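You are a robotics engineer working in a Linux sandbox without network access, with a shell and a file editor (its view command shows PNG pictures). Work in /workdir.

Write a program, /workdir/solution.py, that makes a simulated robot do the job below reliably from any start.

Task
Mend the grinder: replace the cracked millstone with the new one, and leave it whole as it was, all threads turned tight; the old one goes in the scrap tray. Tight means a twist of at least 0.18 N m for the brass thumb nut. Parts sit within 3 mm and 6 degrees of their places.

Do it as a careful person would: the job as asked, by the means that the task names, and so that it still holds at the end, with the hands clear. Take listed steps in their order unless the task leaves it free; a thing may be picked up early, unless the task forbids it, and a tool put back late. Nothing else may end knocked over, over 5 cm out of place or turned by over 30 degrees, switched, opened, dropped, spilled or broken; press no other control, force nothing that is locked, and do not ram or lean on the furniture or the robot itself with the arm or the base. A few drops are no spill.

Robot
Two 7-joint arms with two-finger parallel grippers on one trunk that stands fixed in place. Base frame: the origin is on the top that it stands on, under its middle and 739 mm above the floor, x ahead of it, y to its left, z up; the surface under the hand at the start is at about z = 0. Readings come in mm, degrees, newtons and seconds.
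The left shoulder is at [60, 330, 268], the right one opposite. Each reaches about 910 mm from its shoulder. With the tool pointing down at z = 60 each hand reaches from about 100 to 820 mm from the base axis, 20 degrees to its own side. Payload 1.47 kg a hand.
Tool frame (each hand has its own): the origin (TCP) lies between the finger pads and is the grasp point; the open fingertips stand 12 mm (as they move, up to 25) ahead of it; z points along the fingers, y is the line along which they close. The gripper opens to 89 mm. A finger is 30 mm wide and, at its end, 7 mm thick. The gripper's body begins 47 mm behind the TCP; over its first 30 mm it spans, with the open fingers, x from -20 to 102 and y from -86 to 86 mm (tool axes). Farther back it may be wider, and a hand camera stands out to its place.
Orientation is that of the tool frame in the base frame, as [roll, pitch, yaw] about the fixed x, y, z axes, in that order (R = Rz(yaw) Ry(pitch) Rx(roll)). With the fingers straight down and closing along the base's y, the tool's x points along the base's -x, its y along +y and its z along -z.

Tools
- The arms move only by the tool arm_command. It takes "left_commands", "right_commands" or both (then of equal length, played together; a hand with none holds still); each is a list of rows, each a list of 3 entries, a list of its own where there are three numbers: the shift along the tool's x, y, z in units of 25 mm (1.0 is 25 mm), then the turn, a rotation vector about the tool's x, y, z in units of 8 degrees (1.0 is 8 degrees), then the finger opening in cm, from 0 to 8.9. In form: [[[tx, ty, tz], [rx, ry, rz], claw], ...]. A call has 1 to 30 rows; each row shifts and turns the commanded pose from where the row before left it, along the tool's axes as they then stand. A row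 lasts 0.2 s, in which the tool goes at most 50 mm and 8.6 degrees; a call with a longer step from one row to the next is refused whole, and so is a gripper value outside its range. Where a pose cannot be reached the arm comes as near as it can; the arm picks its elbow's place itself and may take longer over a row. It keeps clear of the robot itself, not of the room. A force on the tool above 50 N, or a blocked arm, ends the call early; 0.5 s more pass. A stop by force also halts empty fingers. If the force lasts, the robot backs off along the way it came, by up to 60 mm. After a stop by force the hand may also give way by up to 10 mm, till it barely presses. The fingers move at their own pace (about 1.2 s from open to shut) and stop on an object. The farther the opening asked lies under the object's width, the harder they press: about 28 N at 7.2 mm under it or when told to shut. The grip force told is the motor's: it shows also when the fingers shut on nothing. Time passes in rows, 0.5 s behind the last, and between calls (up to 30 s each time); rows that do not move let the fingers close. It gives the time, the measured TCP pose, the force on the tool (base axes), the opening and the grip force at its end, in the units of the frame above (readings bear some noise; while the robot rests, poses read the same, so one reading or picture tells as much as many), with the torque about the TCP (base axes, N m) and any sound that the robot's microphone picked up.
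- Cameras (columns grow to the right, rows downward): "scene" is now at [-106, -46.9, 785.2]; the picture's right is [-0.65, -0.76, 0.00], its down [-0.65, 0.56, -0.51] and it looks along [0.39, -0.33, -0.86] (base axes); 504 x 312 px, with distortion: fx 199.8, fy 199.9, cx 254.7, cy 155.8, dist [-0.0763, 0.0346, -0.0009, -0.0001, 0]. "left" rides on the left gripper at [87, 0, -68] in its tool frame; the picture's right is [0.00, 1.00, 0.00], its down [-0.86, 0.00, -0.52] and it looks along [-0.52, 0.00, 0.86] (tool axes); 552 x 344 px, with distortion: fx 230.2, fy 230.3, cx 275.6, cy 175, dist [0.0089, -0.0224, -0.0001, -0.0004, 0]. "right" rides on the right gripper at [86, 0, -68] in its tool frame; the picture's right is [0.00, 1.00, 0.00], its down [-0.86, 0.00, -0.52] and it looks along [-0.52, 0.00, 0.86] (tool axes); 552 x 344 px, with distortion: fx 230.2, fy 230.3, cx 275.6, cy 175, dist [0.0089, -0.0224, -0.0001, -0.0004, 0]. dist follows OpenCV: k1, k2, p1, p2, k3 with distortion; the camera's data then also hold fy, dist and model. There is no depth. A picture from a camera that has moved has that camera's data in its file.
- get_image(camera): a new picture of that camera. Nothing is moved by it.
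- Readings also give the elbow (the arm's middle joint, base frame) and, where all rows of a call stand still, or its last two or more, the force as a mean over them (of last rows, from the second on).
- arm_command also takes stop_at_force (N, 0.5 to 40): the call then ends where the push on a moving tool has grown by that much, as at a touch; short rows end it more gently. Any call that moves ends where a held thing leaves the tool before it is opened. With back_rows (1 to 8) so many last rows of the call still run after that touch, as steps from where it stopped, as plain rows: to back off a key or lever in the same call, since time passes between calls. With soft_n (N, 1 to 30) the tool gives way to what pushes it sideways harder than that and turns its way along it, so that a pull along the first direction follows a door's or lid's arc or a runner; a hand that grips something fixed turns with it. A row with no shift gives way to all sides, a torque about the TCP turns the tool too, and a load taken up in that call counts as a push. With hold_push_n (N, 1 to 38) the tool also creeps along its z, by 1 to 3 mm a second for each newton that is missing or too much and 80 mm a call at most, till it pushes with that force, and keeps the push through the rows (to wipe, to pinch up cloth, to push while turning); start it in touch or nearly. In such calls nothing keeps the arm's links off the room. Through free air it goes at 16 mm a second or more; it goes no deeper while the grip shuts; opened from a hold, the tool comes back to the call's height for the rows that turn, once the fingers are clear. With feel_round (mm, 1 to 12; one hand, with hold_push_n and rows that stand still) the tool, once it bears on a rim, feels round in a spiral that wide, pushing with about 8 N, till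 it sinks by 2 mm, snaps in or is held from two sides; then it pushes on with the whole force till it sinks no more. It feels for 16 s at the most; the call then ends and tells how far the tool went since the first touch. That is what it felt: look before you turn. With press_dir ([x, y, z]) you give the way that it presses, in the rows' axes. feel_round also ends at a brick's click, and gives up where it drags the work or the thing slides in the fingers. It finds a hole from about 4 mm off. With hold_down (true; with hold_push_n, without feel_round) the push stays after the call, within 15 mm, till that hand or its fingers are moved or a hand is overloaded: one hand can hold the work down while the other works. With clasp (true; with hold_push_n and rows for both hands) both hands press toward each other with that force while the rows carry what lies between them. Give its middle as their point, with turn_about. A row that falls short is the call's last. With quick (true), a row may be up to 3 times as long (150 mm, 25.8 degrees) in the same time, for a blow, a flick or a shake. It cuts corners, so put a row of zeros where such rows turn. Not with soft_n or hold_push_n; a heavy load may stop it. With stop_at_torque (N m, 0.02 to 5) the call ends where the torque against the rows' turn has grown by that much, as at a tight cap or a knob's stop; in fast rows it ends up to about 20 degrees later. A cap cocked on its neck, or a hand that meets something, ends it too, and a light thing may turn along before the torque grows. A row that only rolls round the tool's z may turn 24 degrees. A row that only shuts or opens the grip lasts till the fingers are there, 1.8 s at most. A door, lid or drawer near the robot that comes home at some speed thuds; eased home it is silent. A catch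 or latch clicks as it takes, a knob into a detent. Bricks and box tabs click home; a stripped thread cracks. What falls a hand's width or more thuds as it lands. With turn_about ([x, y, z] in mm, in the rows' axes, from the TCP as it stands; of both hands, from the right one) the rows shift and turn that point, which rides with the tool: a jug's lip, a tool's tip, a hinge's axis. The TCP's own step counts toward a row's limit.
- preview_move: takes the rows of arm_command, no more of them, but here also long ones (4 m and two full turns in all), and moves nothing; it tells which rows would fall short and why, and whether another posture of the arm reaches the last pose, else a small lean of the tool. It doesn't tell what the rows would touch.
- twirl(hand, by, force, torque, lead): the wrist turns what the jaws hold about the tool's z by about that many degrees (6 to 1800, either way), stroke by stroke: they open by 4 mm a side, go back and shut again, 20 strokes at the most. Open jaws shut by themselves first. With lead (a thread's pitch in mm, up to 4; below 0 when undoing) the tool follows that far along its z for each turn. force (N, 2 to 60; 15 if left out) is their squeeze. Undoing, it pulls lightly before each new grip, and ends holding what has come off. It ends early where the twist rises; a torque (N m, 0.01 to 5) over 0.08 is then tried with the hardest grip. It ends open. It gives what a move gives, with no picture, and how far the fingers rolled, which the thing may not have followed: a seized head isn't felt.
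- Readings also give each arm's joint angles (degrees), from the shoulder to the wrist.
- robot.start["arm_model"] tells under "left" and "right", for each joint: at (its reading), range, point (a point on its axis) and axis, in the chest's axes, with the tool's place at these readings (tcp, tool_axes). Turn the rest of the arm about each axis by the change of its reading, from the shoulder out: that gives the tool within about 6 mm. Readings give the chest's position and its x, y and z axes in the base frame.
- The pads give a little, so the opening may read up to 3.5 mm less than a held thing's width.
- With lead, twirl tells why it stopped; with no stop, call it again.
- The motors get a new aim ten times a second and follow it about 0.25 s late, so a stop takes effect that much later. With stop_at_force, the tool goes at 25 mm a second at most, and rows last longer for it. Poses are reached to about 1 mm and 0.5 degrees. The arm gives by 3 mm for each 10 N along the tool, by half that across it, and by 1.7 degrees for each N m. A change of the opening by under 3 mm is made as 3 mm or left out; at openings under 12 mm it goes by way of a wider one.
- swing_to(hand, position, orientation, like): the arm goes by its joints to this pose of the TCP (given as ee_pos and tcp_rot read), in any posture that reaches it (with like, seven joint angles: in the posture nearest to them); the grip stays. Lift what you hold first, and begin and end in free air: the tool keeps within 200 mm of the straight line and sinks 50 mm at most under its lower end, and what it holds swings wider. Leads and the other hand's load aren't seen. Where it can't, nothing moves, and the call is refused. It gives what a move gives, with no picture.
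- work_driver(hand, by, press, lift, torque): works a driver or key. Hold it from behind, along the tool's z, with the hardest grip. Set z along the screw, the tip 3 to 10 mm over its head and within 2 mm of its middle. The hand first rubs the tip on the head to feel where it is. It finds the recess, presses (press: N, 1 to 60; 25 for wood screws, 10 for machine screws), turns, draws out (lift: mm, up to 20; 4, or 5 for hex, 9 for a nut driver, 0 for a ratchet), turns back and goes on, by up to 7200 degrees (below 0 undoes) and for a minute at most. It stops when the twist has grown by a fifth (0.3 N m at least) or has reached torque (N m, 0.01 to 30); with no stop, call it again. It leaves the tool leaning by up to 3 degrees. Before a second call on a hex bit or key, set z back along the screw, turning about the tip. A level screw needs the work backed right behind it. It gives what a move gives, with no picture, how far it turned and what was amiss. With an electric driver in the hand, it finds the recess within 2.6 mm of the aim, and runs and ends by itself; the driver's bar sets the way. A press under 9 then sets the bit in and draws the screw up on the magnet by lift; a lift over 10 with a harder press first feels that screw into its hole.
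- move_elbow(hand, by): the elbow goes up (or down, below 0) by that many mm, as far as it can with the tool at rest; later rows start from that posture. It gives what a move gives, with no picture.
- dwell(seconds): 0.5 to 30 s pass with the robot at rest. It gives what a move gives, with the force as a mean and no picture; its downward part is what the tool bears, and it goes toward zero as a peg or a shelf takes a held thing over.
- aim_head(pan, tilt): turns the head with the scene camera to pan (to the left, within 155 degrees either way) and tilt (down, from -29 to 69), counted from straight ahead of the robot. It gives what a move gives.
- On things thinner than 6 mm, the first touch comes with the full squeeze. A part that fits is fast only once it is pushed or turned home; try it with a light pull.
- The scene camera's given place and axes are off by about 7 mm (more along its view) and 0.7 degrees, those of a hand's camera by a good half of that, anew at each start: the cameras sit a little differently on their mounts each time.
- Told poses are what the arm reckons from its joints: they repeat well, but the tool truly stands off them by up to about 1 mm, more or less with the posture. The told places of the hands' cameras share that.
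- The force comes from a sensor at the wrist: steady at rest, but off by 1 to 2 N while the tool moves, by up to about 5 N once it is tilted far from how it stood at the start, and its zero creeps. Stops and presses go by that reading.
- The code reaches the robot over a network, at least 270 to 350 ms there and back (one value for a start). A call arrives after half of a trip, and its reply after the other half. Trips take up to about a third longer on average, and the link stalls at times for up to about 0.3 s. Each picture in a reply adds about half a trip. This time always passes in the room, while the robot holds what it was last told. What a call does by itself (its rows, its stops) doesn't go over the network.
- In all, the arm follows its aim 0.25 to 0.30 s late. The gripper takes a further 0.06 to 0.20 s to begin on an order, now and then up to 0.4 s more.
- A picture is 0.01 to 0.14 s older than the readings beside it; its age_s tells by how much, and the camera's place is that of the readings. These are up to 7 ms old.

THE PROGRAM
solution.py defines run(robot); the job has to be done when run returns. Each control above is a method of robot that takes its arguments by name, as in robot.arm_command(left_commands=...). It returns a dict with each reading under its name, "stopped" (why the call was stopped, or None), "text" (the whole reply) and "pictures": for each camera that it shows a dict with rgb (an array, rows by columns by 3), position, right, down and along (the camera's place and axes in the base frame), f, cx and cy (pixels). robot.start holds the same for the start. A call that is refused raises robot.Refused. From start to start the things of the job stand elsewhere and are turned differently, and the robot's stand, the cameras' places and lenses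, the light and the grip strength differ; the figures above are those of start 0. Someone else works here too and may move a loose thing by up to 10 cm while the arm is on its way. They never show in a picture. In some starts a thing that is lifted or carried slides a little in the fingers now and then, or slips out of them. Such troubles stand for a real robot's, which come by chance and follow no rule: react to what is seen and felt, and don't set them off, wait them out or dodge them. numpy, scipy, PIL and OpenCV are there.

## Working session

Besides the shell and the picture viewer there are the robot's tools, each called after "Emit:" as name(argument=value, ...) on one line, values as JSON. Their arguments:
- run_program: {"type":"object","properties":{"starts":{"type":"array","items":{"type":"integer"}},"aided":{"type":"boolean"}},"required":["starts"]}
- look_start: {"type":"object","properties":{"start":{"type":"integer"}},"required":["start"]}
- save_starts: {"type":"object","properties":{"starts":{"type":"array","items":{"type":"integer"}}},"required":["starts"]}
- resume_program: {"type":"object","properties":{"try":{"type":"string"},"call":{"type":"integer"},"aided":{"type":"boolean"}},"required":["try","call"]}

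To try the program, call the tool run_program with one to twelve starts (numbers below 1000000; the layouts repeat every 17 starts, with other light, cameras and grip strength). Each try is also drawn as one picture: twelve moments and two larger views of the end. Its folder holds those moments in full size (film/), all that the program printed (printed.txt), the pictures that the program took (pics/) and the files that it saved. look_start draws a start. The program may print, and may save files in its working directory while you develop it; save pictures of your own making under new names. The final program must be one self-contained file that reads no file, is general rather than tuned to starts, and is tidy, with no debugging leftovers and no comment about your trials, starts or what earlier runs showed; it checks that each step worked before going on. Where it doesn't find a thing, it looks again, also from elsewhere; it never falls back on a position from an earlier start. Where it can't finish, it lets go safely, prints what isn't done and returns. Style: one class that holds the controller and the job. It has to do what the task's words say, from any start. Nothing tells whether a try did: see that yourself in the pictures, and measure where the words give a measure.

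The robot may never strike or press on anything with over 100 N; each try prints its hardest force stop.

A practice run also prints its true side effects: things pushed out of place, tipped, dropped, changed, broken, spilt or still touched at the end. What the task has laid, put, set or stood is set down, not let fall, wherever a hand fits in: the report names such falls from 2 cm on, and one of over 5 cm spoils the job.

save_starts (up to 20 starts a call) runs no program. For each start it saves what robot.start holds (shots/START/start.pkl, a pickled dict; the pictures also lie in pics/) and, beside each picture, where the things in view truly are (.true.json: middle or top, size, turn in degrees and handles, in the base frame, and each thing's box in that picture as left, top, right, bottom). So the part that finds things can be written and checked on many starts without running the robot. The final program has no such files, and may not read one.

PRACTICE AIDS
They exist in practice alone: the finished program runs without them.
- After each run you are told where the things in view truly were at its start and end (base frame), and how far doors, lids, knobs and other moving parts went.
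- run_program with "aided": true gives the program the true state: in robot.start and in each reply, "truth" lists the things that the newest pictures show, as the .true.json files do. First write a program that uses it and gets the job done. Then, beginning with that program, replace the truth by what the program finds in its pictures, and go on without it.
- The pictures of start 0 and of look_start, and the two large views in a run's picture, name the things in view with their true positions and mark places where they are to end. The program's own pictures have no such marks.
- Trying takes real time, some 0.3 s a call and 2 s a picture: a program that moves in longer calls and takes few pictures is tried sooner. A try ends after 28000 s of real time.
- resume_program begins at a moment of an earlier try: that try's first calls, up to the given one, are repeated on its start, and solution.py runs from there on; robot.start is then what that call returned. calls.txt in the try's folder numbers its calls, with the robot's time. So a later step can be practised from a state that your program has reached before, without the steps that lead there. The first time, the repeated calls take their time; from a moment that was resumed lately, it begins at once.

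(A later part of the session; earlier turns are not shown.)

```bash
cd /workdir && sed -n 1,330p src/a_head.py
```

```text
"""Mend the grinder: strip it, swap the cracked millstone for the new one, and build it up again.

Lengths are in mm and angles in degrees. A pose is (origin, axes) in the base frame. A stance is a pose of the tool
as (x, y, z, yaw of the camera's side, lean toward that side). A step is a shift and a rotation vector in one row.
"""
from collections import Counter
from contextlib import suppress
from itertools import product
from types import SimpleNamespace

import cv2
import numpy as np
from scipy import ndimage
from scipy.spatial.distance import cdist
from scipy.spatial.transform import Rotation

# ---------------------------------------------------------------------- the job's things

OLD, NEW, RUNNER = "cracked millstone", "new millstone", "runner stone"
STRIPPING = ("nut", "crank", "hopper", "cover", RUNNER, OLD)
BUILDING = (NEW, RUNNER, "cover", "hopper", "crank", "nut")

# Shapes stand on their origin. A turned piece is (x of its axis, rows of (z, inner radius, outer radius)), rounded
# between its first and last row; a block is (x from, x to, half its width, z from, z to). A filler is a turned piece
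# and a packing is a block that only hides things.
STONE = dict(turned=[(0, [(0.5, 6.5, 28.7), (18, 6.5, 28.7)])])
SHAPES = {
    "base": dict(turned=[(0, [(73, 36.3, 42.3), (91, 36.3, 42.3)]), (0, [(85, 0, 5.5), (199, 0, 5.5)]),
                         (0, [(209.5, 0, 2.7), (218, 0, 2.7)])],
                 blocks=[(-70, 70, 70, 0, 16), (-4, 4, 4, 199, 209.5)],
                 filler=[(0, [(16, 0, 50), (24, 0, 50), (50, 0, 24), (73, 0, 24), (73.1, 0, 37), (85, 0, 37)])]),
    OLD: STONE, NEW: STONE, RUNNER: STONE,
    "cover": dict(turned=[(0, [(0, 32, 35.3), (39, 32, 35.3), (43.5, 30, 33.5), (46, 0, 19.6)]),
                          (0, [(46, 16, 19.6), (62, 16.5, 19.6)])]),
    "hopper": dict(turned=[(0, [(0, 13, 15.1), (7.5, 13, 15.1), (12, 14, 19.4), (28.4, 26, 29), (56, 26.6, 29)])]),
    "crank": dict(turned=[(0, [(0, 0, 11.3), (11.7, 0, 11.3)]),
                          (74, [(4, 0, 10.4), (32, 0, 11.3), (38, 0, 10.2), (41, 0, 3)])],
                  blocks=[(9, 80, 6.1, 0, 4), (-4.3, 4.3, 4.3, 11.6, 11.7)]),
    "nut": dict(turned=[(0, [(0, 0, 9.5), (5, 0, 9.5)]), (0, [(5, 3.1, 13.6), (16, 3.1, 13.6)])]),
    "tray": dict(blocks=[(-65, 65, 55, 0, 22)]),
}
GRINDER_BULK = dict(turned=[(0, [(0, 0, 60), (88, 0, 60)]), (0, [(88, 0, 14), (218, 0, 14)])])
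SEATS = {"base": 0, OLD: 85, NEW: 85, RUNNER: 103, "cover": 85, "hopper": 135, "crank": 199, "nut": 211}
# Heights of a part's foot at which it can catch on its way down the spindle.
LEDGES = {OLD: (209.5, 199), NEW: (209.5, 199), RUNNER: (209.5, 199), "cover": (91,), "hopper": (147,),
          "crank": (209.5,), "nut": ()}
SPINDLE_TOP = 218
PITCH, THREAD = 1.0, 6.5
CRANK_SAG = 6
TRAY_FLOOR, PLINTH = 4, 16
# The turn after which a thing that isn't round looks the same again.
PERIODS = {"base": 90, "crank": 360, "tray": 180}
# The tilts at which a part can come to rest after a fall; at PROPPED it leans on the plinth or the tray.
PROPPED = 18
TILTS = {OLD: (0, PROPPED, 90), NEW: (0, PROPPED, 90), RUNNER: (0, PROPPED, 90), "cover": (0, PROPPED, 90, 180),
         "hopper": (0, 64, 90, 180), "crank": (0, 90, -90), "nut": (0, 90, 180)}

# ---------------------------------------------------------------------- how they are handled

LEAN = 38
LEANS = (0, 19, -19, LEAN, -LEAN, LEAN - 90)
# On the grinder: width between the pads, height of the fingers' lowest corner over the part's foot, and lean.
GRIPS = {OLD: (58, 9.5, LEAN), NEW: (58, 9.5, LEAN), RUNNER: (58, 4, LEAN), "cover": (71, 26, LEAN),
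         "hopper": (58, 33, LEAN), "crank": (21, 2, 0), "nut": (27, 2, 0)}
# Elsewhere: the middle of a round piece that can be gripped from any side.
HANDLES = {OLD: (0, 0, 9), NEW: (0, 0, 9), RUNNER: (0, 0, 9), "cover": (0, 0, 24), "hopper": (0, 0, 43),
           "crank": (74, 0, 26), "nut": (0, 0, 10.5)}
OVER_SPINDLE = 233
HOVER = 70
SNUG_TORQUE, TIGHT_TORQUE = 0.08, 0.26

# ---------------------------------------------------------------------- the robot

HANDS = ("left", "right")
ARM_FOOT = dict(turned=[(0, [(0, 0, 66), (15, 0, 66)]), (0, [(0, 0, 48), (270, 0, 48)])])
HAND_CAMERA = (np.array([86.5, 0, -68]), Rotation.from_euler("zy", [90, -31], degrees=True).as_matrix())
GRID_ORIGIN, GRID_SIZE, GRID_STEP = np.array([-500.0, -1100.0, 5.0]), (160, 220, 29), 10.0
UP, LEVEL = np.array([0.0, 0.0, 1.0]), np.eye(3)


# ---------------------------------------------------------------------- geometry

def turn(rotvec):
    return Rotation.from_rotvec(rotvec, degrees=True).as_matrix()


def wrap(angle):
    return (angle + 180) % 360 - 180


def heading(vector):
    return np.degrees(np.arctan2(vector[1], vector[0]))


def bearing(angle):
    return np.stack([np.cos(np.radians(angle)), np.sin(np.radians(angle)), 0.0 * angle], -1)


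def apart(a, b):
    """The distance between points as seen from above."""
    return np.linalg.norm(a[..., :2] - b[..., :2], axis=-1)


def lifted(height):
    return np.multiply.outer(height, np.eye(5)[2])


def upright(position, yaw=0.0):
    """The pose of a thing that stands level."""
    return np.array(position, float), turn(yaw * UP)


def tilt_of(pose):
    return np.degrees(np.arccos(np.clip(pose[1][2, 2], -1, 1)))


def compose(pose, inner):
    return pose[0] + pose[1] @ inner[0], pose[1] @ inner[1]


def invert(pose):
    return -pose[0] @ pose[1], pose[1].T


def placed(pose, points):
    return points @ pose[1].T + pose[0]


def shifted(pose, frame, step):
    """The pose after a step along and about the frame's axes."""
    return pose[0] + frame @ step[:3], turn(frame @ step[3:]) @ pose[1]


def step_between(before, after):
    """The step from one pose to another, in the axes of the first."""
    shift, axes = compose(invert(before), after)
    return np.r_[shift, Rotation.from_matrix(axes).as_rotvec(degrees=True)]


def lattice(*ranges):
    """All steps on a grid; each range is (reach to either side, spacing), or None where the step stays zero."""
    ticks = [np.zeros(1) if r is None else r[1] * np.arange(-int(r[0] / r[1]), int(r[0] / r[1]) + 1) for r in ranges]
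    ticks += [np.zeros(1)] * (6 - len(ticks))
    return np.stack(np.meshgrid(*ticks, indexing="ij"), -1).reshape(-1, 6)


def ring(radius, z, count=8):
    return radius * bearing(np.arange(count) * 360 / count) + z * UP


def border(half_x, half_y, z):
    ticks = (-1, -0.5, 0, 0.5, 1)
    return np.array([(x * half_x, y * half_y, z) for x in ticks for y in ticks if 1 in (abs(x), abs(y))])


def stacked(names, drawn=None, lift=0):
    """The shape of the named parts, each in its seat. Those that aren't drawn only hide what lies behind them."""
    shape = dict(turned=[], blocks=[], filler=[], packing=[])
    for name in names:
        rise, hidden = SEATS[name] + lift, drawn is not None and name not in drawn
        for kind in ("turned", "filler"):
            shape["filler" if hidden else kind] += [(x, [(z + rise, inner, outer) for z, inner, outer in rows])
                                                    for x, rows in SHAPES[name].get(kind, [])]
        shape["packing" if hidden else "blocks"] += [(x0, x1, half, z0 + rise, z1 + rise)
                                                     for x0, x1, half, z0, z1 in SHAPES[name].get("blocks", [])]
    return shape


def hull(shape):
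    """Points all round the shape."""
    return np.vstack([ring(outer, z, 12) + [x, 0, 0] for x, rows in shape.get("turned", []) for z, _, outer in rows]
                     + [border((x1 - x0) / 2, half, z1) + [(x0 + x1) / 2, 0, 0]
                        for x0, x1, half, _, z1 in shape.get("blocks", [])])


def middle_of(name):
    """The middle of a part's body, in its own axes; for the crank that of its hub."""
    return UP * (6 if name == "crank" else hull(SHAPES[name])[:, 2].max() / 2)


def resting(name, ground, yaw, tilt):
    """The pose of a part that rests at this tilt with its middle over the ground. The crank tilts about its bar."""
    axes = turn(yaw * UP) @ turn(tilt * LEVEL[int(name != "crank")])
    return ground - axes @ middle_of(name) * [1, 1, 0] - min((hull(SHAPES[name]) @ axes[2]).min(), 0) * UP, axes


def within(shape, points, skin=0.25):
    """Which points lie in the shape's material, by more than skin."""
    x, y, z = np.moveaxis(points, -1, 0)
    inside = np.zeros(x.shape, bool)
    for axis, rows in shape.get("turned", []) + shape.get("filler", []):
        zs, inner, outer = np.transpose(rows)
        radius = np.hypot(x - axis, y)
        inside |= ((z > zs[0] + skin) & (z < zs[-1] - skin)
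                   & (radius < np.interp(z, zs, outer) - skin) & (radius > np.interp(z, zs, inner) - 1e-6))
    for x0, x1, half, z0, z1 in shape.get("blocks", []) + shape.get("packing", []):
        inside |= (x > x0 + skin) & (x < x1 - skin) & (np.abs(y) < half - skin) & (z > z0 + skin) & (z < z1 - skin)
    return inside


def gap_to(shape, pose, points):
    """The distance of the points from the posed shape, taken as solid."""
    x, y, z = np.moveaxis((points - pose[0]) @ pose[1], -1, 0)
    gaps = []
    for axis, rows in shape.get("turned", []):
        radius = np.hypot(x - axis, y)
        for (z0, _, r0), (z1, _, r1) in zip(rows, rows[1:]):
            gaps.append(np.hypot(np.maximum(radius - max(r0, r1), 0), z - np.clip(z, z0, z1)))
    for x0, x1, half, z0, z1 in shape.get("blocks", []):
        gaps.append(np.hypot(np.hypot(x - np.clip(x, x0, x1), y - np.clip(y, -half, half)), z - np.clip(z, z0, z1)))
    return np.min(gaps, 0)


# ---------------------------------------------------------------------- hand and arm

def fingertip(opening):
    """How far the fingertips stand ahead of the TCP."""
    return np.interp(opening, [0, 28, 58, 71, 89], [25, 24.8, 21.2, 18.2, 12])


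def finger_depth(opening, lean):
    """How far the fingers' lowest corner lies under the TCP."""
    return fingertip(opening) * np.cos(np.radians(lean)) + 15 * np.abs(np.sin(np.radians(lean)))


def finger_shape(opening):
    """The fingers' edges as the hand's camera sees them, in the tool's axes."""
    pad, tip = opening / 2 + 0.3, fingertip(opening) - 0.7
    lines = np.array([[(-15, pad, tip - 33), (-15, pad, tip - 2)], [(-13, pad, tip), (11, pad, tip)],
                      [(15, pad + 1.7, tip - 0.6), (15, pad + 5.8, tip - 0.6)],
                      [(15, pad + 7.3, tip - 2), (15, pad + 7.3, tip - 12)]])
    return dict(lines=[*lines, *(lines * [1, -1, 1])])


def hand_balls(opening):
    """Balls (x, y, z, radius) in the tool's axes that cover the hand and its camera."""
    pad, tip = opening / 2, fingertip(opening)
    side = [(x, pad + 4, tip - depth, 6) for x in (-10, 0, 10) for depth in (5, 17, 29)]
    side += [(0, pad + 8, tip - 45, 16), (0, pad + 20, -48, 20), (0, 45, -72, 26), (0, 25, -105, 38),
             (84, 26, -74, 20), (55, 15, -100, 25)]
    middle = [(84, 0, -74, 20), (-10, 0, -135, 48), (0, 0, -190, 46)]
    return np.array(side + [(x, -y, z, radius) for x, y, z, radius in side] + middle, float)


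def wide(name):
    """The opening with which the fingers go round a part."""
    return min(GRIPS[name][0] + 20, 89)


def attitudes(stances):
    """The tool's axes at each stance."""
    out, lean = bearing(stances[..., 3]), np.radians(stances[..., 4:])
    return np.stack([np.cos(lean) * out - np.sin(lean) * UP, np.cross(out, UP),
                     -np.sin(lean) * out - np.cos(lean) * UP], -1)


def stances_at(points, yaws, leans):
    return np.stack(np.broadcast_arrays(*np.moveaxis(points, -1, 0), yaws, leans), -1).astype(float)


def resting_lean(axis):
    """The lean at which a part with this axis in the tool's frame stands level, or else lies a quarter turn over."""
    lean = np.degrees(np.arctan2(-axis[0], -axis[2]))
    while not min(LEANS) - 14 < lean < max(LEANS) + 16:
        lean -= 90 * np.sign(lean)
    return np.clip(lean, min(LEANS) - 4, max(LEANS) + 6)


def mounting_stances(name, origin, yaws):
    """The stances that grip a part standing level at the origin as it is gripped on the grinder."""
    width, corner, lean = GRIPS[name]
    return stances_at(origin + (corner + finger_depth(width, lean)) * UP, yaws, lean)


def handle_stances(name, pose):
    """The stances that grip a part by its round piece, however it lies."""
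    yaws = heading(pose[1][:, 2]) + np.array([0, 180]) if 8 < tilt_of(pose) < 172 else np.arange(0, 360, 15)
    yaws, leans = np.transpose(list(product(yaws, LEANS)))
    width, middle = GRIPS[name][0], placed(pose, np.array(HANDLES[name]))
    floor = placed(pose, hull(SHAPES[name]))[:, 2].min()
    sin, cos = np.sin(np.radians(leans)), np.cos(np.radians(leans))
    back = np.sign(leans) * np.maximum(fingertip(width) * np.abs(sin) - 15 * cos, 0)
    height = np.maximum(middle[2] + (fingertip(width) - 14) * cos, floor + 2.5 + finger_depth(width, leans))
    return np.c_[(middle + back[:, None] * bearing(yaws))[:, :2], height, yaws, leans]


def rights(stance, pose):
    """Whether a part gripped in this stance can be set down more upright than it lies."""
    axis = pose[1][:, 2] @ attitudes(stance)
    return attitudes(np.r_[stance[:4], resting_lean(axis)])[2] @ axis > pose[1][2, 2] + 0.02


def carried(stance, before, after):
    """The stance that goes with a thing after it has shifted on the table and turned about the vertical."""
    origin, axes = compose(after, invert(before))
    return np.r_[(origin + axes @ stance[:3])[:2], stance[2], stance[3] + heading(axes[:, 0]), stance[4]]


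def read_arm(readings, hand):
    """The arm's model in the base frame."""
    model = readings["arm_model"][hand]
    chest, axes = np.array(readings["chest position"]), np.array(readings["chest axes"])
    points, directions = np.array(model["point"]) @ axes + chest, np.array(model["axis"]) @ axes
    return SimpleNamespace(
        at=np.array(model["at"]), limits=np.transpose(model["range"]) + [[4], [-4]], points=points,
        foot=points[0] * [1, 1, 0], tcp=np.array(model["tcp"]) @ axes + chest,
        axes=directions / np.linalg.norm(directions, axis=1, keepdims=True),
        tool=Rotation.from_matrix((np.array(model["tool_axes"]) @ axes).T).as_matrix())


def to_polar(arm, stances):
    """Stances as (distance, azimuth, z, yaw from the azimuth, lean) about the arm's foot."""
    x, y, z, yaw, lean = np.moveaxis(stances - np.r_[arm.foot, 0, 0], -1, 0)
    return np.stack([np.hypot(x, y), heading((x, y)), z, wrap(yaw - heading((x, y))), lean], -1)


def from_polar(arm, polar):
    distance, azimuth, z, yaw, lean = np.moveaxis(polar, -1, 0)
    x, y, _ = np.moveaxis(arm.foot + distance[..., None] * bearing(azimuth), -1, 0)
    return np.stack([x, y, z, yaw + azimuth, lean], -1)


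def arm_frames(arm, joints):
    """The tool's place and axes, and a point and the axis of each joint, for each row of joint angles."""
    axes, shift = np.tile(LEVEL, (len(joints), 1, 1)), np.zeros((len(joints), 3))
    turns = turn(((joints - arm.at)[..., None] * arm.axes).reshape(-1, 3)).reshape(-1, 7, 3, 3)
    points, directions = [], []
    for k in range(7):
        points.append(axes @ arm.points[k] + shift)
        directions.append(axes @ arm.axes[k])
```

```bash
cd /workdir && sed -n 330,700p src/a_head.py
```

```text
        directions.append(axes @ arm.axes[k])
        axes = axes @ turns[:, k]
        shift = points[-1] - axes @ arm.points[k]
    return axes @ arm.tcp + shift, axes @ arm.tool, np.stack(points, 1), np.stack(directions, 1)


def postures(arm, joints, paths):
    """The joint angles along each path of stances when the arm moves least, and whether it gets there."""
    joints = np.array(np.broadcast_to(joints, (len(paths), 7)), float)
    found, reached = [], []
    for stances in np.swapaxes(paths, 0, 1):
        aims = attitudes(stances)
        for _ in range(3):
            tcp, axes, points, directions = arm_frames(arm, joints)
            twist = np.cross(axes, aims, axis=1).sum(2) / 2
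            error = np.c_[(stances[:, :3] - tcp) / 300, twist]
            slopes = np.concatenate([np.cross(directions, tcp[:, None] - points) / 300, directions], -1)
            step = slopes @ np.linalg.solve(np.swapaxes(slopes, 1, 2) @ slopes + 1e-3 * np.eye(6), error[..., None])
            joints = np.clip(joints + np.degrees(np.clip(step[..., 0], -0.3, 0.3)), *arm.limits)
        found.append(joints)
        reached.append((np.abs(error).max(1) < 0.01) & ((axes * aims).sum((1, 2)) > 2))
    return np.stack(found, 1), np.stack(reached, 1)


def natural_postures(arm, paths):
    """The joint angles along each short path of stances, coming from the arm reaching straight out at it."""
    seed = np.tile([0.0, -20, 0, 120, 0, 80, 0], (len(paths), 1))
    tcp = arm_frames(arm, seed[:1])[0][0]
    goal = to_polar(arm, paths[:, 0])
    start = goal * [0, 1, 0, 0, 0] + [apart(tcp, arm.foot), 0, tcp[2], 0, 0]
    seed[:, 0] = wrap(goal[:, 1] - heading(tcp - arm.foot)) * np.sign(arm.axes[0, 2])
    lead_in = start[:, None] + (goal - start)[:, None] * np.linspace(0, 1, 10)[:, None]
    joints, reached = postures(arm, seed, np.concatenate([from_polar(arm, lead_in), paths], 1))
    return joints[:, 10:], reached[:, 10:]


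def ease(arm, joints):
    """How far the postures keep from the joints' ends and from being stretched or twisted, on the scale of a gap."""
    travel = np.minimum(joints - arm.limits[0], arm.limits[1] - joints).min(-1)
    strain = np.maximum([np.abs(joints[..., 2]) - 55, 60 - joints[..., 3], 25 - np.abs(joints[..., 5])], 0).sum(0)
    return np.minimum(4 * travel + 5, 40 - 1.5 * strain)


def arm_balls(arm, joints):
    """Balls (centres, radii) that cover the arm from its shoulder to its wrist."""
    _, _, points, directions = arm_frames(arm, joints.reshape(-1, 7))
    shoulder, elbow, wrist, last = points[:, 1], points[:, 3], points[:, 5], points[:, 6]
    bend = wrist + directions[:, 4] * ((elbow - wrist) * directions[:, 4]).sum(-1, keepdims=True)
    balls = [(shoulder + (elbow - shoulder) * t, 68) for t in (0, 0.25, 0.5, 0.75, 1)]
    balls += [(bend + (wrist - bend) * t, 55) for t in (0, 0.25, 0.5, 0.75, 1)] + [(last, 50)]
    centres = np.stack([centre for centre, _ in balls], 1)
    return centres.reshape(joints.shape[:-1] + centres.shape[1:]), np.array([radius for _, radius in balls])


def routes(start, end):
    """Ways between two polar stances, each as five corners: up, on to a turning point, on again, and down."""
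    low, found = min(start[2], end[2]), []
    floors = [start[2], end[2], (start[2] + end[2]) / 2, *(z for z in range(150, 480, 45) if z > low)]
    for floor, bulge, timing, early, late in product(floors, (0, -90, 90, -180, 180), (0.5, 0, 1), (0, 1), (0, 1)):
        middle = start + (end - start) * [0.5, 0.5, 0, timing, timing] + [bulge, 0, floor - start[2], 0, 0]
        found.append([start, start + lifted(early * max(floor - start[2], 0)), middle,
                      end + lifted(late * max(floor - end[2], 0)), end])
    return np.unique(found, axis=0)


def legs(ways, step, angle):
    """How many rows each leg of each way takes, if a row may go so far and turn so much."""
    distance, azimuth, z, yaw, lean = np.moveaxis(np.diff(ways, axis=-2), -1, 0)
    sweep = np.radians(azimuth) * np.maximum(ways[..., 1:, 0], ways[..., :-1, 0])
    length, swivel = np.linalg.norm([distance, sweep, z], axis=0), np.hypot(azimuth + yaw, lean)
    return np.maximum(length / step, swivel / angle) + 0.1 * length / step


def along(ways, counts):
    """The stances along each way, so many on each leg."""
    return np.concatenate([ways[..., :1, :]] + [
        np.linspace(ways[..., k, :], ways[..., k + 1, :], int(np.ceil(count)) + 1, axis=-2)[..., 1:, :]
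        for k, count in enumerate(counts)], -2)


# ---------------------------------------------------------------------- pictures: outlines and edges

def outline(shape, eye, spacing):
    """Points and tangents along the shape's rims and limbs, as far as the shape leaves them in sight of the eye."""
    points, tangents, lines = [], [], list(shape.get("lines", []))
    for axis, rows in shape.get("turned", []):
        centre = np.array([axis, 0.0, 0.0])
        off = eye - centre
        faces = [(z1 - z0, r0 - r1) for (z0, _, r0), (z1, _, r1) in zip(rows, rows[1:])]
        mouth = rows[0] if eye[2] < rows[0][0] else rows[-1]
        for k, (z, radius) in enumerate([(z, outer) for z, _, outer in rows] + [mouth[:2]] * (mouth[1] > 0)):
            spokes = ring(1, 0, max(12, int(2 * np.pi * radius / spacing)))
            if 0 < k < len(faces):
                below, above = ((spokes @ off - radius) * out + (eye[2] - z) * up > 0 for out, up in faces[k - 1:k + 1])
                spokes = spokes[below != above]
            points.append(centre + radius * spokes + z * UP)
            tangents.append(np.cross(UP, spokes))
        for (z0, _, r0), (z1, _, r1) in zip(rows, rows[1:]):
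            cosine = (r0 + (r1 - r0) * (eye[2] - z0) / (z1 - z0)) / max(np.hypot(*off[:2]), 1e-6)
            for side in (-1, 1) if abs(cosine) < 1 else ():
                spoke = bearing(heading(off) + side * np.degrees(np.arccos(cosine)))
                lines.append((centre + r0 * spoke + z0 * UP, centre + r1 * spoke + z1 * UP))
    for x0, x1, half, z0, z1 in shape.get("blocks", []):
        corners = [(x0, -half), (x1, -half), (x1, half), (x0, half)]
        lines += [((*a, z), (*b, z)) for a, b in zip(corners, corners[1:] + corners[:1]) for z in (z0, z1)]
    for a, b in np.array(lines, float).reshape(-1, 2, 3):
        count = max(1, int(np.linalg.norm(b - a) / spacing))
        points.append(a + (b - a) * (np.arange(count)[:, None] + 0.5) / count)
        tangents.append(np.tile((b - a) / np.linalg.norm(b - a), (count, 1)))
    points, tangents = np.vstack(points), np.vstack(tangents)
    rays = (eye - points) / np.linalg.norm(eye - points, axis=1, keepdims=True)
    reach = np.r_[np.arange(1.5, 60, 1.5), np.arange(60, 240, 3.0)]
    clear = ~within(shape, points[:, None] + reach[:, None] * rays[:, None]).any(1)
    return points[clear], tangents[clear]


def camera_pose(picture):
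    return np.array(picture["position"], float), np.transpose([picture["right"], picture["down"], picture["along"]])


def project(view, points):
    """The pixels of points in the base frame."""
    local = (points - view.eye[0]) @ view.eye[1]
    depth = np.maximum(local[..., 2], 1e-3)
    x, y = np.clip(local[..., 0] / depth, -2, 2), np.clip(local[..., 1] / depth, -2, 2)
    k1, k2, p1, p2, k3 = view.dist
    r2 = x * x + y * y
    radial = 1 + r2 * (k1 + r2 * (k2 + r2 * k3))
    return np.stack([view.f * (x * radial + 2 * p1 * x * y + p2 * (r2 + 2 * x * x)) + view.cx,
                     view.fy * (y * radial + p1 * (r2 + 2 * y * y) + 2 * p2 * x * y) + view.cy], -1)


def sample(image, pixels, outside=0.0):
    """The image's values at the pixels, between its grid points too."""
    flat = pixels.reshape(-1, 2).astype(np.float32)
    grid = np.resize(flat, (len(flat) // 1024 + 1, 1024, 2))
    values = cv2.remap(image, grid, None, cv2.INTER_LINEAR, borderValue=(outside,) * 4)
    return values.reshape(-1, *image.shape[2:])[:len(flat)].reshape(pixels.shape[:-1] + image.shape[2:])


def visible(view, points):
    """Which points lie in the picture, and not behind the fingers or what they hold."""
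    pixels, rays = project(view, points), points - view.eye[0]
    keep = (pixels > 5).all(1) & (pixels < np.array(view.rgb.shape[1::-1]) - 6).all(1)
    length = np.linalg.norm(rays, axis=1, keepdims=True)
    along = view.eye[0] + np.minimum(np.linspace(50, 170, 41), length)[..., None] * (rays / length)[:, None]
    if view.load:
        keep &= gap_to(*view.load, along).min(1) > 2
    if view.opening:
        x, y, z = np.moveaxis(placed(invert(view.tool), along), -1, 0)
        depth, side = fingertip(view.opening) - z, np.abs(y) - view.opening / 2
        keep &= ~((np.abs(x) < 17) & (depth > -2) & (side > -0.5) & (side < 10 + 0.25 * depth)).any(1)
    return keep


def without(view, *screens):
    """The view with its load or its fingers' opening struck out, so that they hide nothing."""
    return SimpleNamespace(**{**vars(view), **dict.fromkeys(screens)})


def in_sight(view, shape, pose, spacing):
    """The outline of the posed shape, in its own axes, as far as the view shows it."""
    points, tangents = outline(shape, (view.eye[0] - pose[0]) @ pose[1], spacing)
    keep = visible(view, placed(pose, points))
    return points[keep], tangents[keep]


def across(view, points, tangents):
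    """The pixels of edge points, the directions across the edge there, and the edge's length in the picture."""
    pixels = project(view, points)
    along = project(view, points + 0.5 * tangents) - pixels
    length = np.linalg.norm(along, axis=-1, keepdims=True) + 1e-9
    return pixels, along[..., ::-1] * [-1, 1] / length, length[..., 0]


def edge_field(rgb):
    """The structure tensor of the picture's colours, relative to the local brightness."""
    image = cv2.GaussianBlur(rgb, (0, 0), 0.9)
    scale = 1 / (cv2.GaussianBlur(image.mean(-1), (0, 0), 3) + 25)[..., None]
    gx, gy = (cv2.Sobel(image, cv2.CV_32F, dx, 1 - dx) * scale / 8 for dx in (1, 0))
    return np.stack([(gx * gx).sum(-1), (gx * gy).sum(-1), (gy * gy).sum(-1)], -1)


def search(view, shape, pose, frame, steps, costs=(0,) * 6):
    """The step from the pose that lays most of the shape's outline on the picture's edges, and that share."""
    points, tangents = in_sight(view, shape, pose, 5.0)
    if len(points) < 6:
        return np.zeros(6), 0.0
    scores = []
    for part in np.array_split(steps, len(steps) // 1500 + 1):
        turns = np.swapaxes(turn(part[:, 3:] @ frame.T) @ pose[1], 1, 2)
        pixels, normals, _ = across(view, points @ turns + (pose[0] + part[:, :3] @ frame.T)[:, None], tangents @ turns)
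        xx, xy, yy = np.moveaxis(sample(view.edges, pixels), -1, 0)
        square = xx * normals[..., 0] ** 2 + 2 * xy * normals[..., 0] * normals[..., 1] + yy * normals[..., 1] ** 2
        strength = np.sqrt(np.abs(square)) - np.sqrt(np.abs(xx + yy - square))
        scores.append(np.tanh(np.maximum(strength, 0) / 0.06).mean(1))
    scores = np.concatenate(scores) - np.abs(steps) @ costs
    return steps[scores.argmax()], scores.max()


def match(view, shape, pose, reach, twist=0):
    """The pose within reach and twist of the given one at which the shape's outline suits best, and its score."""
    spacing = 1.0 if reach < 12 else 2.0
    steps = lattice((reach, spacing), (reach, spacing), None, None, None, (twist, 3))
    step, score = search(view, shape, pose, LEVEL, steps)
    return shifted(pose, LEVEL, step), score


def nearest_edges(view, pixels, normals, width):
    """For each edge point, the distance in pixels to the picture's nearest clear edge, and how clear that is."""
    offsets = np.arange(-4.5, 4.6, 0.5)
    strip = (pixels[:, None, None] + offsets[:, None, None] * normals[:, None, None]
             + np.arange(-2, 3)[:, None] * (normals[:, ::-1] * [1, -1])[:, None, None])
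    profile = ndimage.gaussian_filter1d(sample(view.rgb, strip).mean(2), 1.0, axis=1)
    slope = np.linalg.norm(np.gradient(profile, 0.5, axis=1), axis=-1) / (profile.mean((1, 2))[:, None] + 25)
    before, here, after = slope[:, :-2], slope[:, 1:-1], slope[:, 2:]
    peaks = (here >= before) & (here > after)
    merit = peaks * np.sqrt(here) * np.exp(-0.5 * (offsets[1:-1] / width) ** 2)
    index = np.arange(len(pixels)), merit.argmax(1)
    a, b, c = before[index], here[index], after[index]
    distance = offsets[1:-1][index[1]] + 0.25 * (a - c) / np.minimum(a - 2 * b + c, -1e-9)
    return np.where(peaks[index], distance, 0), peaks[index] * b * b / (b * b + 0.06 ** 2)


def fit(view, shape, pose, frame, slack, start=(0,) * 6):
    """Lay the shape's outline on the picture's edges; gives the pose and the share of the outline that lies on them.

    slack tells how far the pose may give along and about the frame's axes, and start is a first step from it.
    """
    free, state, support = np.flatnonzero(slack), np.array(start, float), 0.0
    stiffness = np.array(slack, float)[free] ** -2
    for width in (2.5, 2.0, 1.5, 1.2, 1.0, 1.0):
        guess = shifted(pose, frame, state)
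        points, tangents = in_sight(view, shape, guess, 2.0)
        if len(points) < 6:
            return guess, 0.0
        pixels, normals, length = across(view, placed(guess, points), tangents @ guess[1].T)
        gaps, clarity = nearest_edges(view, pixels, normals, width)
        clarity *= np.minimum(length, 1)
        nudged = [project(view, placed(shifted(pose, frame, state + 0.01 * np.eye(6)[k]), points)) for k in free]
        slopes = ((nudged - pixels) * normals).sum(-1).T / 0.01
        step = np.zeros(len(free))
        for _ in range(8):
            weights = clarity / (1 + ((gaps - slopes @ step) / (0.45 * width)) ** 2) ** 2
            step = np.linalg.solve(slopes.T * weights @ slopes + np.diag(stiffness),
                                   slopes.T @ (weights * gaps) - state[free] * stiffness)
        state[free] += step
        support = np.mean((np.abs(gaps - slopes @ step) < 0.8) * (clarity > 0.12))
    return shifted(pose, frame, state), support


# ---------------------------------------------------------------------- pictures: tints

# What a thing looks like from afar: groups of points in its own axes, each with the tint that shows there.
STONE_LOOK = [("pale", ring(17, 18)), ("table", ring(41, 9, 12))]
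LOOKS = {
    "base": [("green", np.vstack([ring(38, 88), ring(42, 25)])), ("other", border(58, 58, 16))],
    OLD: [("light", ring(17, 18))], NEW: STONE_LOOK, RUNNER: STONE_LOOK,
    "cover": [("green", ring(26, 44)), ("table", ring(56, 25, 12))],
    "hopper": [("brass", ring(20, 50)), ("table", ring(48, 30, 12))],
    "crank": [("pale", np.array([(-6, 0, 12), (7, 0, 12), (22, 0, 4), (34, 0, 4), (46, 0, 4)])),
              ("table", np.array([(x, y, 2) for x in (0, 20, 40) for y in (-20, 20)] + [(-22, 0, 6)]))],
    "nut": [("brass", ring(8, 16)), ("table", ring(27, 8, 12))],
    "tray": [("pale", np.vstack([border(50, 40, 8), ring(18, 4)])), ("table", border(80, 70, 10))],
}


def colour(rgb):
    """Redness, yellowness and brightness of each pixel, on a log scale."""
    logs = np.log(cv2.GaussianBlur(rgb, (0, 0), 0.8) + 6)
    return np.stack([logs[..., 0] - logs[..., 1], logs[..., 1] - logs[..., 2], logs.mean(-1)], -1)


def tint_maps(rgb, table):
    """For each tint, how much each pixel has it. table is the table's colour as this camera sees it."""
    red, yellow, bright = np.moveaxis(colour(rgb) - table, -1, 0)

    def above(values, limit):
        return np.clip(0.5 + (values - limit) / 0.08, 0, 1).astype(np.float32)

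    is_table = above(red, -0.18) * above(-yellow, -0.3)
    green, brass = above(-red, 0.5), above(yellow, 0.35) * above(red, -0.3)
    pale = (1 - is_table) * (1 - green) * (1 - brass) * above(bright, -0.7)
    return dict(bright=np.ascontiguousarray(bright, np.float32), table=is_table, other=1 - is_table, green=green,
                brass=brass, pale=pale, light=np.maximum(pale, above(bright, 0.2) * (1 - brass)))


def likeness(view, name, origins, yaw):
    """How well the tints around each origin suit the named thing, from 0 to 1."""
    return np.prod([sample(view.tints[tint], project(view, origins[:, None] + points @ turn(yaw * UP).T)).mean(-1)
                    for tint, points in LOOKS[name]], 0)
```

```bash
cd /workdir && sed -n 1,330p src/b_job.py
```

```text
# ---------------------------------------------------------------------- the controller

class GrinderJob:
    """Controller and job.

    LookupError means that a step went amiss and can be tried again, RuntimeError that the job can't go on.
    """

    def __init__(self, robot):
        self.robot = robot
        self.state = dict(robot.start)
        self.arms = {hand: read_arm(self.state, hand) for hand in HANDS}
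        self.claw = {hand: self.opening(hand) for hand in HANDS}
        self.mounts = {hand: (HAND_CAMERA, 0.0) for hand in HANDS}  # the camera's pose on the hand, and how sure it is
        self.offsets = {hand: [] for hand in HANDS}  # between the tool's place as its camera and its reading tell it
        self.table_colour = {}
        self.rests = {}
        self.room = None
        self.busy = self.worker = HANDS[0]
        self.station_yaw = None
        self.stack = ["base", *STRIPPING[::-1]]
        self.proud = 0.0  # how far the top of the stack stands above its seat
        self.places = {}
        self.held = None
        self.strayed = set()  # things that have to be looked for
        self.unsure = set()  # parts that may have toppled
        self.spoilt = []  # stances that didn't work
        self.inspected = self.scrapped = self.tight = False

    # ------------------------------------------------------------------ readings and plain moves

    def offset(self, hand):
        return np.median(self.offsets[hand] or [np.zeros(3)], 0)

    def tool(self, hand):
        return (self.state[f"{hand}_ee_pos"] + self.offset(hand),
                Rotation.from_euler("xyz", self.state[f"{hand}_tcp_rot"], degrees=True).as_matrix())

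    def stance(self, hand):
        position, axes = self.tool(hand)
        return np.r_[position, heading(axes[:, 1]) + 90, np.degrees(np.arctan2(-axes[2, 0], -axes[2, 2]))]

    def joints(self, hand):
        return np.array(self.state[f"{hand}_joint angles"])

    def opening(self, hand):
        return self.state[f"{hand}_opening"]

    def load_pose(self):
        return compose(self.tool(self.held.hand), self.held.pose)

    def stray(self, name, trouble="isn't where it was"):
        """Note that a thing has to be looked for, and break off the step."""
        self.strayed.add(name)
        if name in TILTS:
            self.unsure.add(name)
            if name in self.stack:
                self.stack.remove(name)
                self.places[name], self.proud = self.places["base"], 0.0
        raise LookupError(f"the {name} {trouble}")

    def call(self, control, **arguments):
        """Use a control and keep its readings. Gives why it stopped, if it did."""
        try:
            self.state.update(getattr(self.robot, control)(**arguments))
        except self.robot.Refused as refusal:
            return f"refused ({refusal})"
        stop, held = self.state["stopped"], self.held
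        if held and ("left the tool" in (stop or "") or self.opening(held.hand) < GRIPS[held.name][0] - 7):
            origin, axes = self.load_pose()
            self.places[held.name] = upright(origin * [1, 1, 0], heading(axes[:, 0]))
            self.held, self.claw[held.hand] = None, wide(held.name)
            self.stray(held.name, "slipped out of the fingers")
        return stop

    def rows(self, hand, steps, **options):
        """Play steps in the tool's axes, one to a row."""
        self.busy = hand
        commands = [[(step[:3] / 25).tolist(), (step[3:] / 8).tolist(), self.claw[hand] / 10]
                    for step in np.array(steps, float)]
        return self.call("arm_command", **{f"{hand}_commands": commands}, **options)

    def follow(self, hand, stances, **options):
        """Pass through the stances, a row for each; more where the step is too long for one."""
        path = [self.stance(hand)]
        for stance in stances:
            change = np.r_[stance[:3] - path[-1][:3], wrap(stance[3:] - path[-1][3:])]
            count = int(max(np.linalg.norm(change[:3]) / 44, np.hypot(*change[3:]) / 7)) + 1
            path += list(path[-1] + change * np.arange(1, count + 1)[:, None] / count)
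        for part in np.array_split(path[1:], (len(path) - 2) // 30 + 1):
            poses = [self.tool(hand), *zip(part[:, :3], attitudes(part))]
            steps = [step_between(before, after) for before, after in zip(poses, poses[1:])]
            stop = self.rows(hand, steps, **options)
            if stop:
                return stop
            if (np.abs(step_between(self.tool(hand), poses[-1])) > [4, 4, 4, 1.7, 1.7, 1.7]).any():
                return "the arm fell short"
        return None

    def line(self, hand, stance, step=20.0, **options):
        """Go straight to the stance."""
        start = self.stance(hand)
        change = stance - start
        change[3] = wrap(change[3])
        count = int(max(np.linalg.norm(change[:3]) / step, np.hypot(*change[3:]) / 6)) + 1
        return self.follow(hand, start + change * np.arange(1, count + 1)[:, None] / count, **options)

    def rise(self, hand, z):
        """Go straight up to the height, minding a snag."""
        stance = self.stance(hand)
        if z > stance[2] + 2 and self.line(hand, stance + lifted(z - stance[2]), 5, stop_at_force=12):
            raise LookupError(f"the {hand} hand was held back on its way up")

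    def sink(self, hand, stance, ledges=(), force=4.0, top=0.0):
        """Go up to top, across, and down to the stance till a touch; slowly where the TCP nears a ledge's height."""
        here = self.stance(hand)
        hop = [here + lifted(top - here[2])] if top > here[2] else []
        heights = [max(here[2], top)]
        while heights[-1] > stance[2]:
            below = [ledge + 2.5 for ledge in ledges if ledge - 2 < heights[-1]]
            heights.append(max(min(heights[-1] - 0.6, max(below + [heights[-1] - 5])), stance[2]))
        return self.follow(hand, hop + [np.r_[stance[:2], z, stance[3:]] for z in heights], stop_at_force=force)

    def reach_down(self, hand, stance):
        if self.sink(hand, stance):
            self.spoil(stance, f"the {hand} hand touched something on its way down")

    def spoil(self, stance, trouble):
        """Note that the stance is to be shunned, and break off the step."""
        self.spoilt.append(stance)
        raise LookupError(trouble)

    def set_claw(self, hand, opening):
        self.claw[hand] = min(opening, 89)
        self.rows(hand, np.zeros((1, 6)))

    def roll(self, hand, angle, **options):
        """Turn the tool about its own axis; above zero is clockwise for a tool that points down."""
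        count = int(abs(angle) / 20) + 1
        return self.rows(hand, [(0, 0, 0, 0, 0, angle / count)] * count, **options)

    # ------------------------------------------------------------------ the room and ways through it

    def map_room(self, views):
        """Find the table, the wall behind it and what stands on it: space is free where the table shows behind it."""
        cells = GRID_ORIGIN + GRID_STEP * np.moveaxis(np.indices(GRID_SIZE), 0, -1)
        ground, free = cells[:, :, 0] * [1, 1, 0], np.zeros(GRID_SIZE, bool)
        for view in views:
            table = cv2.morphologyEx((view.tints["table"] > 0.5).astype(np.uint8), cv2.MORPH_OPEN, np.ones((4, 4)))
            for name, pose in self.places.items():
                points = placed(pose, hull(self.shape(name)))
                if ((points - view.eye[0]) @ view.eye[1][:, 2]).min() > 50:
                    patch = cv2.convexHull(project(view, np.vstack([points, points * [1, 1, 0]])).astype(np.int32))
                    cv2.fillConvexPoly(table, patch, 1)
                    cv2.polylines(table, [patch], True, 1, 9)
            free |= sample(table, project(view, cells)) > 0
        labels, _ = ndimage.label(ndimage.binary_opening(free[..., 0], np.ones((3, 3))))
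        near = labels[np.linalg.norm(ground, axis=-1) < 450]
        if not near.any():
            raise RuntimeError("the table isn't in sight")
        top = labels == np.bincount(near[near > 0]).argmax()
        middle, size, angle = cv2.minAreaRect(ground[top][:, :2].astype(np.float32))
        middle, outward = np.r_[middle, 0], bearing(angle + 90 * (size[0] > size[1]))
        length = middle + np.linspace(-0.45, 0.45, 40)[:, None] * max(size) * np.cross(UP, outward)
        shades = [np.nanmedian([sample(view.tints["bright"], project(view, length + side * outward), np.nan)
                                for view in views]) for side in np.array([1, -1]) * (min(size) / 2 + 20)]
        if shades[1] < shades[0]:
            outward = -outward
        inside = np.all([np.abs((ground - middle) @ bearing(angle + 90 * k)) < size[k] / 2 - 25 for k in (0, 1)]
                        + [apart(ground, arm.foot) > 125 for arm in self.arms.values()], 0)
        filled = np.logical_and.accumulate(~free, -1) & inside[..., None]
        self.room = SimpleNamespace(
            wall=(outward, outward @ middle + min(size) / 2), table=top, ground=ground,
            margin=ndimage.distance_transform_edt(top) * GRID_STEP,
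            gaps=ndimage.distance_transform_edt(~filled) * GRID_STEP - GRID_STEP / 2)

    def shape(self, name):
        return stacked(self.stack) if name == "base" else SHAPES[name]

    def floor_at(self, point):
        """The height of what a part would rest on at the point."""
        for name, height in (("tray", TRAY_FLOOR), ("base", PLINTH)):
            if name in self.places and within(SHAPES[name], placed(invert(self.places[name]), np.r_[point[:2], 8])):
                return height
        return 0

    def gaps(self, hand, points, skip=()):
        """The distance of the points from all that the hand's arm must keep clear of, save the things in skip."""
        flat, other = points.reshape(-1, 3), HANDS[hand == HANDS[0]]
        outward, distance = self.room.wall
        cells = np.clip(np.round((flat - GRID_ORIGIN) / GRID_STEP).astype(int), 0, np.array(GRID_SIZE) - 1)
        over_grid = np.maximum(flat[:, 2] - GRID_ORIGIN[2] - GRID_STEP * GRID_SIZE[2], 0)
        gaps = np.minimum(distance - flat @ outward, np.hypot(self.room.gaps[tuple(cells.T)], over_grid))
        rest, balls = self.rests[other], hand_balls(89)[-9:]
        centres, radii = arm_balls(self.arms[other], rest.joints)
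        head = np.outer(np.linspace(0.1, 1, 14), self.robot.start["pictures"]["scene"]["position"])
        centres = np.vstack([centres, placed((rest.stance[:3], attitudes(rest.stance)), balls[:, :3]), head])
        gaps = np.minimum(gaps, (cdist(flat, centres) - np.r_[radii + 15, balls[:, 3] + 30, [45] * len(head)]).min(1))
        things = [(self.shape(name), pose) for name, pose in self.places.items() if name not in skip]
        things += [(GRINDER_BULK, self.places[name]) for name in self.places.keys() & {"base"} if name not in skip]
        for shape, pose in [*things, (ARM_FOOT, upright(self.arms[other].foot))]:
            extent = hull(shape)
            near = (apart(flat, pose[0]) < extent[:, 0].max() + 110) & (flat[:, 2] < extent[:, 2].max() + 110)
            gaps[near] = np.minimum(gaps[near], gap_to(shape, pose, flat[near]))
        return gaps.reshape(points.shape[:-1])

    def load_points(self):
        """Points all round the held part, in the tool's axes."""
        return placed(self.held.pose, hull(SHAPES[self.held.name]))

    def hand_clearance(self, hand, stances, opening, skip=(), laden=False):
        """The room left around the hand at each stance; if laden, around its load too."""
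        balls, arm = hand_balls(opening), self.arms[hand]
        if laden:
            balls = np.vstack([balls, np.pad(self.load_points(), ((0, 0), (0, 1)))])
        centres = balls[:, :3] @ np.swapaxes(attitudes(stances), -1, -2) + stances[..., None, :3]
        gaps = np.min([self.gaps(hand, centres, skip), gap_to(ARM_FOOT, upright(arm.foot), centres),
                       np.linalg.norm(centres - arm.points[1], axis=-1) - 75], 0)
        return (gaps - balls[:, 3]).min(-1)

    def arm_clearance(self, hand, joints, reached):
        """The room left around the arm, and within its joints' travel; far below zero where it doesn't reach."""
        centres, radii = arm_balls(self.arms[hand], joints)
        room = (self.gaps(hand, centres[..., 2:, :]) - radii[2:]).min(-1) - 10
        return np.where(reached, np.minimum(room, ease(self.arms[hand], joints)), -1000)

    def rate(self, hand, stances, opening, skip=(), laden=False, heights=(HOVER, 0)):
        """The least room that hand and arm have as they come down over each stance through these heights."""
        paths = stances[:, None] + lifted(heights)
        return np.minimum(self.hand_clearance(hand, paths, opening, skip, laden),
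                          self.arm_clearance(hand, *natural_postures(self.arms[hand], paths))).min(-1)

    def way(self, hand, goal):
        """The stances on a roomy and short way round the arm's foot to the goal; None if no way is free."""
        arm, laden = self.arms[hand], bool(self.held) and self.held.hand == hand
        ways = routes(*to_polar(arm, np.array([self.stance(hand), goal])))
        rows = legs(ways, *((28, 6) if laden else (44, 6.5)))
        best, least = None, np.inf
        for batch in np.array_split(rows.sum(1).argsort(), len(ways) // 16):
            if rows[batch[0]].sum() > least - 3:
                break
            paths = from_polar(arm, along(ways[batch], rows[batch].max(0)))
            room = np.minimum(self.hand_clearance(hand, paths, max(self.opening(hand), self.claw[hand]), (), laden),
                              self.arm_clearance(hand, *postures(arm, self.joints(hand), paths)))
            ends = [room[:, [k]] + 0.2 * np.linalg.norm((paths - paths[:, [k]])[..., :3], axis=-1) for k in (0, -1)]
            cost = rows[batch].sum(1) + 1.5 * (np.minimum(np.min(ends, 0), 28) - room).max(1)
            cost += np.maximum(15 - room[:, -1], 0)
            cost[(room.min(1) < np.minimum(room[:, [0, -1]].min(1) - 1, 4)) | (room[:, -1] < -8)] = np.inf
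            if cost.min() < least:
                best, least = batch[cost.argmin()], cost.min()
        return None if best is None else from_polar(arm, along(ways[best], rows[best]))

    def cross(self, hand, goal):
        path = self.way(hand, goal)
        stop = "there is no free way" if path is None else self.follow(hand, path)
        if stop:
            self.spoil(goal, f"the {hand} hand didn't get where it should: {stop}")

    def retire(self, hand):
        if np.linalg.norm((self.stance(hand) - self.rests[hand].stance)[:3]) > 20:
            self.cross(hand, self.rests[hand].stance)

    def travel(self, hand, goal):
        """Go to the stance, with the other hand out of the way, and raise an elbow that has drifted aside."""
        self.retire(HANDS[hand == HANDS[0]])
        self.cross(hand, goal)
        if abs(natural_postures(self.arms[hand], goal[None, None])[0][0, 0] - self.joints(hand))[2] > 15:
            self.call("move_elbow", hand=hand, by=200)

    # ------------------------------------------------------------------ looking

    def look(self, camera):
        """A new picture, with all that is needed to measure in it."""
        picture = self.robot.get_image(camera=camera)["pictures"][camera]
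        rgb = picture["rgb"].astype(np.float32)
        if camera not in self.table_colour:
            colours = colour(rgb)
            reddish = (colours[..., 0] > 0.25) & (np.abs(colours[..., 1] - 0.2) < 0.27)
            if reddish.mean() < 0.02:
                raise RuntimeError(f"the {camera} camera doesn't show the table")
            self.table_colour[camera] = np.median(colours[reddish], 0)
        view = SimpleNamespace(
            rgb=rgb, edges=edge_field(rgb), tints=tint_maps(rgb, self.table_colour[camera]), eye=camera_pose(picture),
            f=picture["f"], fy=picture.get("fy", picture["f"]), cx=picture["cx"], cy=picture["cy"],
            dist=picture.get("dist", [0] * 5), tool=None, opening=None, load=None)
        if camera in HANDS:
            view.tool, view.opening = compose(view.eye, invert(HAND_CAMERA)), self.opening(camera)
            self.offsets[camera].append(view.tool[0] - self.state[f"{camera}_ee_pos"])
            if view.opening > 85 and self.mounts[camera][1] < 0.8:
                self.calibrate(camera, view)
            view.eye = compose(view.tool, self.mounts[camera][0])
            if self.held and self.held.hand == camera:
                view.load = SHAPES[self.held.name], compose(view.tool, self.held.pose)
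        return view

    def calibrate(self, hand, view):
        """Find where the camera truly sits on the hand, from how it shows the open fingers."""
        shape, pose, frame = finger_shape(view.opening), view.tool, view.tool[1]
        view = without(view, "opening")
        for steps in (lattice((14, 2), (8, 0.5), (14, 2)), lattice((2, 0.5), (1, 0.25), (2, 0.5))):
            pose = shifted(pose, frame, search(view, shape, pose, frame, steps)[0])
        pose, support = fit(view, shape, pose, frame, (20, 20, 20, 0, 0, 0))
        if support > max(self.mounts[hand][1], 0.6):
            self.mounts[hand] = compose(invert(pose), view.eye), support

    def recognise(self, name, view, pose, reach):
        """The pose near the given one that suits the thing best, in any way that it may lie, and its score."""
        guesses, yaw = [pose], heading(pose[1][:, 0])
        if name == "base":
            guesses = [upright(pose[0], yaw + 90 * k) for k in range(4)]
            if "crank" not in self.stack:
                guesses = [max(guesses, key=lambda guess: guess[1][:, 0] @ self.places["base"][1][:, 0])]
        elif name in self.unsure:
            ground = placed(pose, middle_of(name))
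            ground[2] = self.floor_at(ground)
            guesses = [resting(name, ground, yaw + spin, tilt) for tilt in TILTS[name]
                       for spin in (range(0, 360, 12) if tilt % 180 and name != "crank" else [0])]
        found = [match(view, self.shape(name), guess, reach, 12 * (name in PERIODS)) for guess in guesses]
        return max(found, key=lambda result: result[1] + 0.06 * (tilt_of(result[0]) < 1))

    def find(self, name, views):
        """Look for a thing all over the table. Tells whether the views show it, and notes where."""
        ground = self.room.ground[ndimage.binary_dilation(self.room.table, iterations=8)]
        origins = (ground[:, None] + [(0, 0, 0), (5, 5, 0), (0, 5, 0), (5, 0, 0)]).reshape(-1, 3)
        for other, pose in self.places.items():
            if other not in (name, "tray", *self.strayed):
                origins = origins[apart(origins, pose[0]) > (55 if other == "base" else 30)]
        yaws = np.arange(0, PERIODS.get(name, 15), 15)
```

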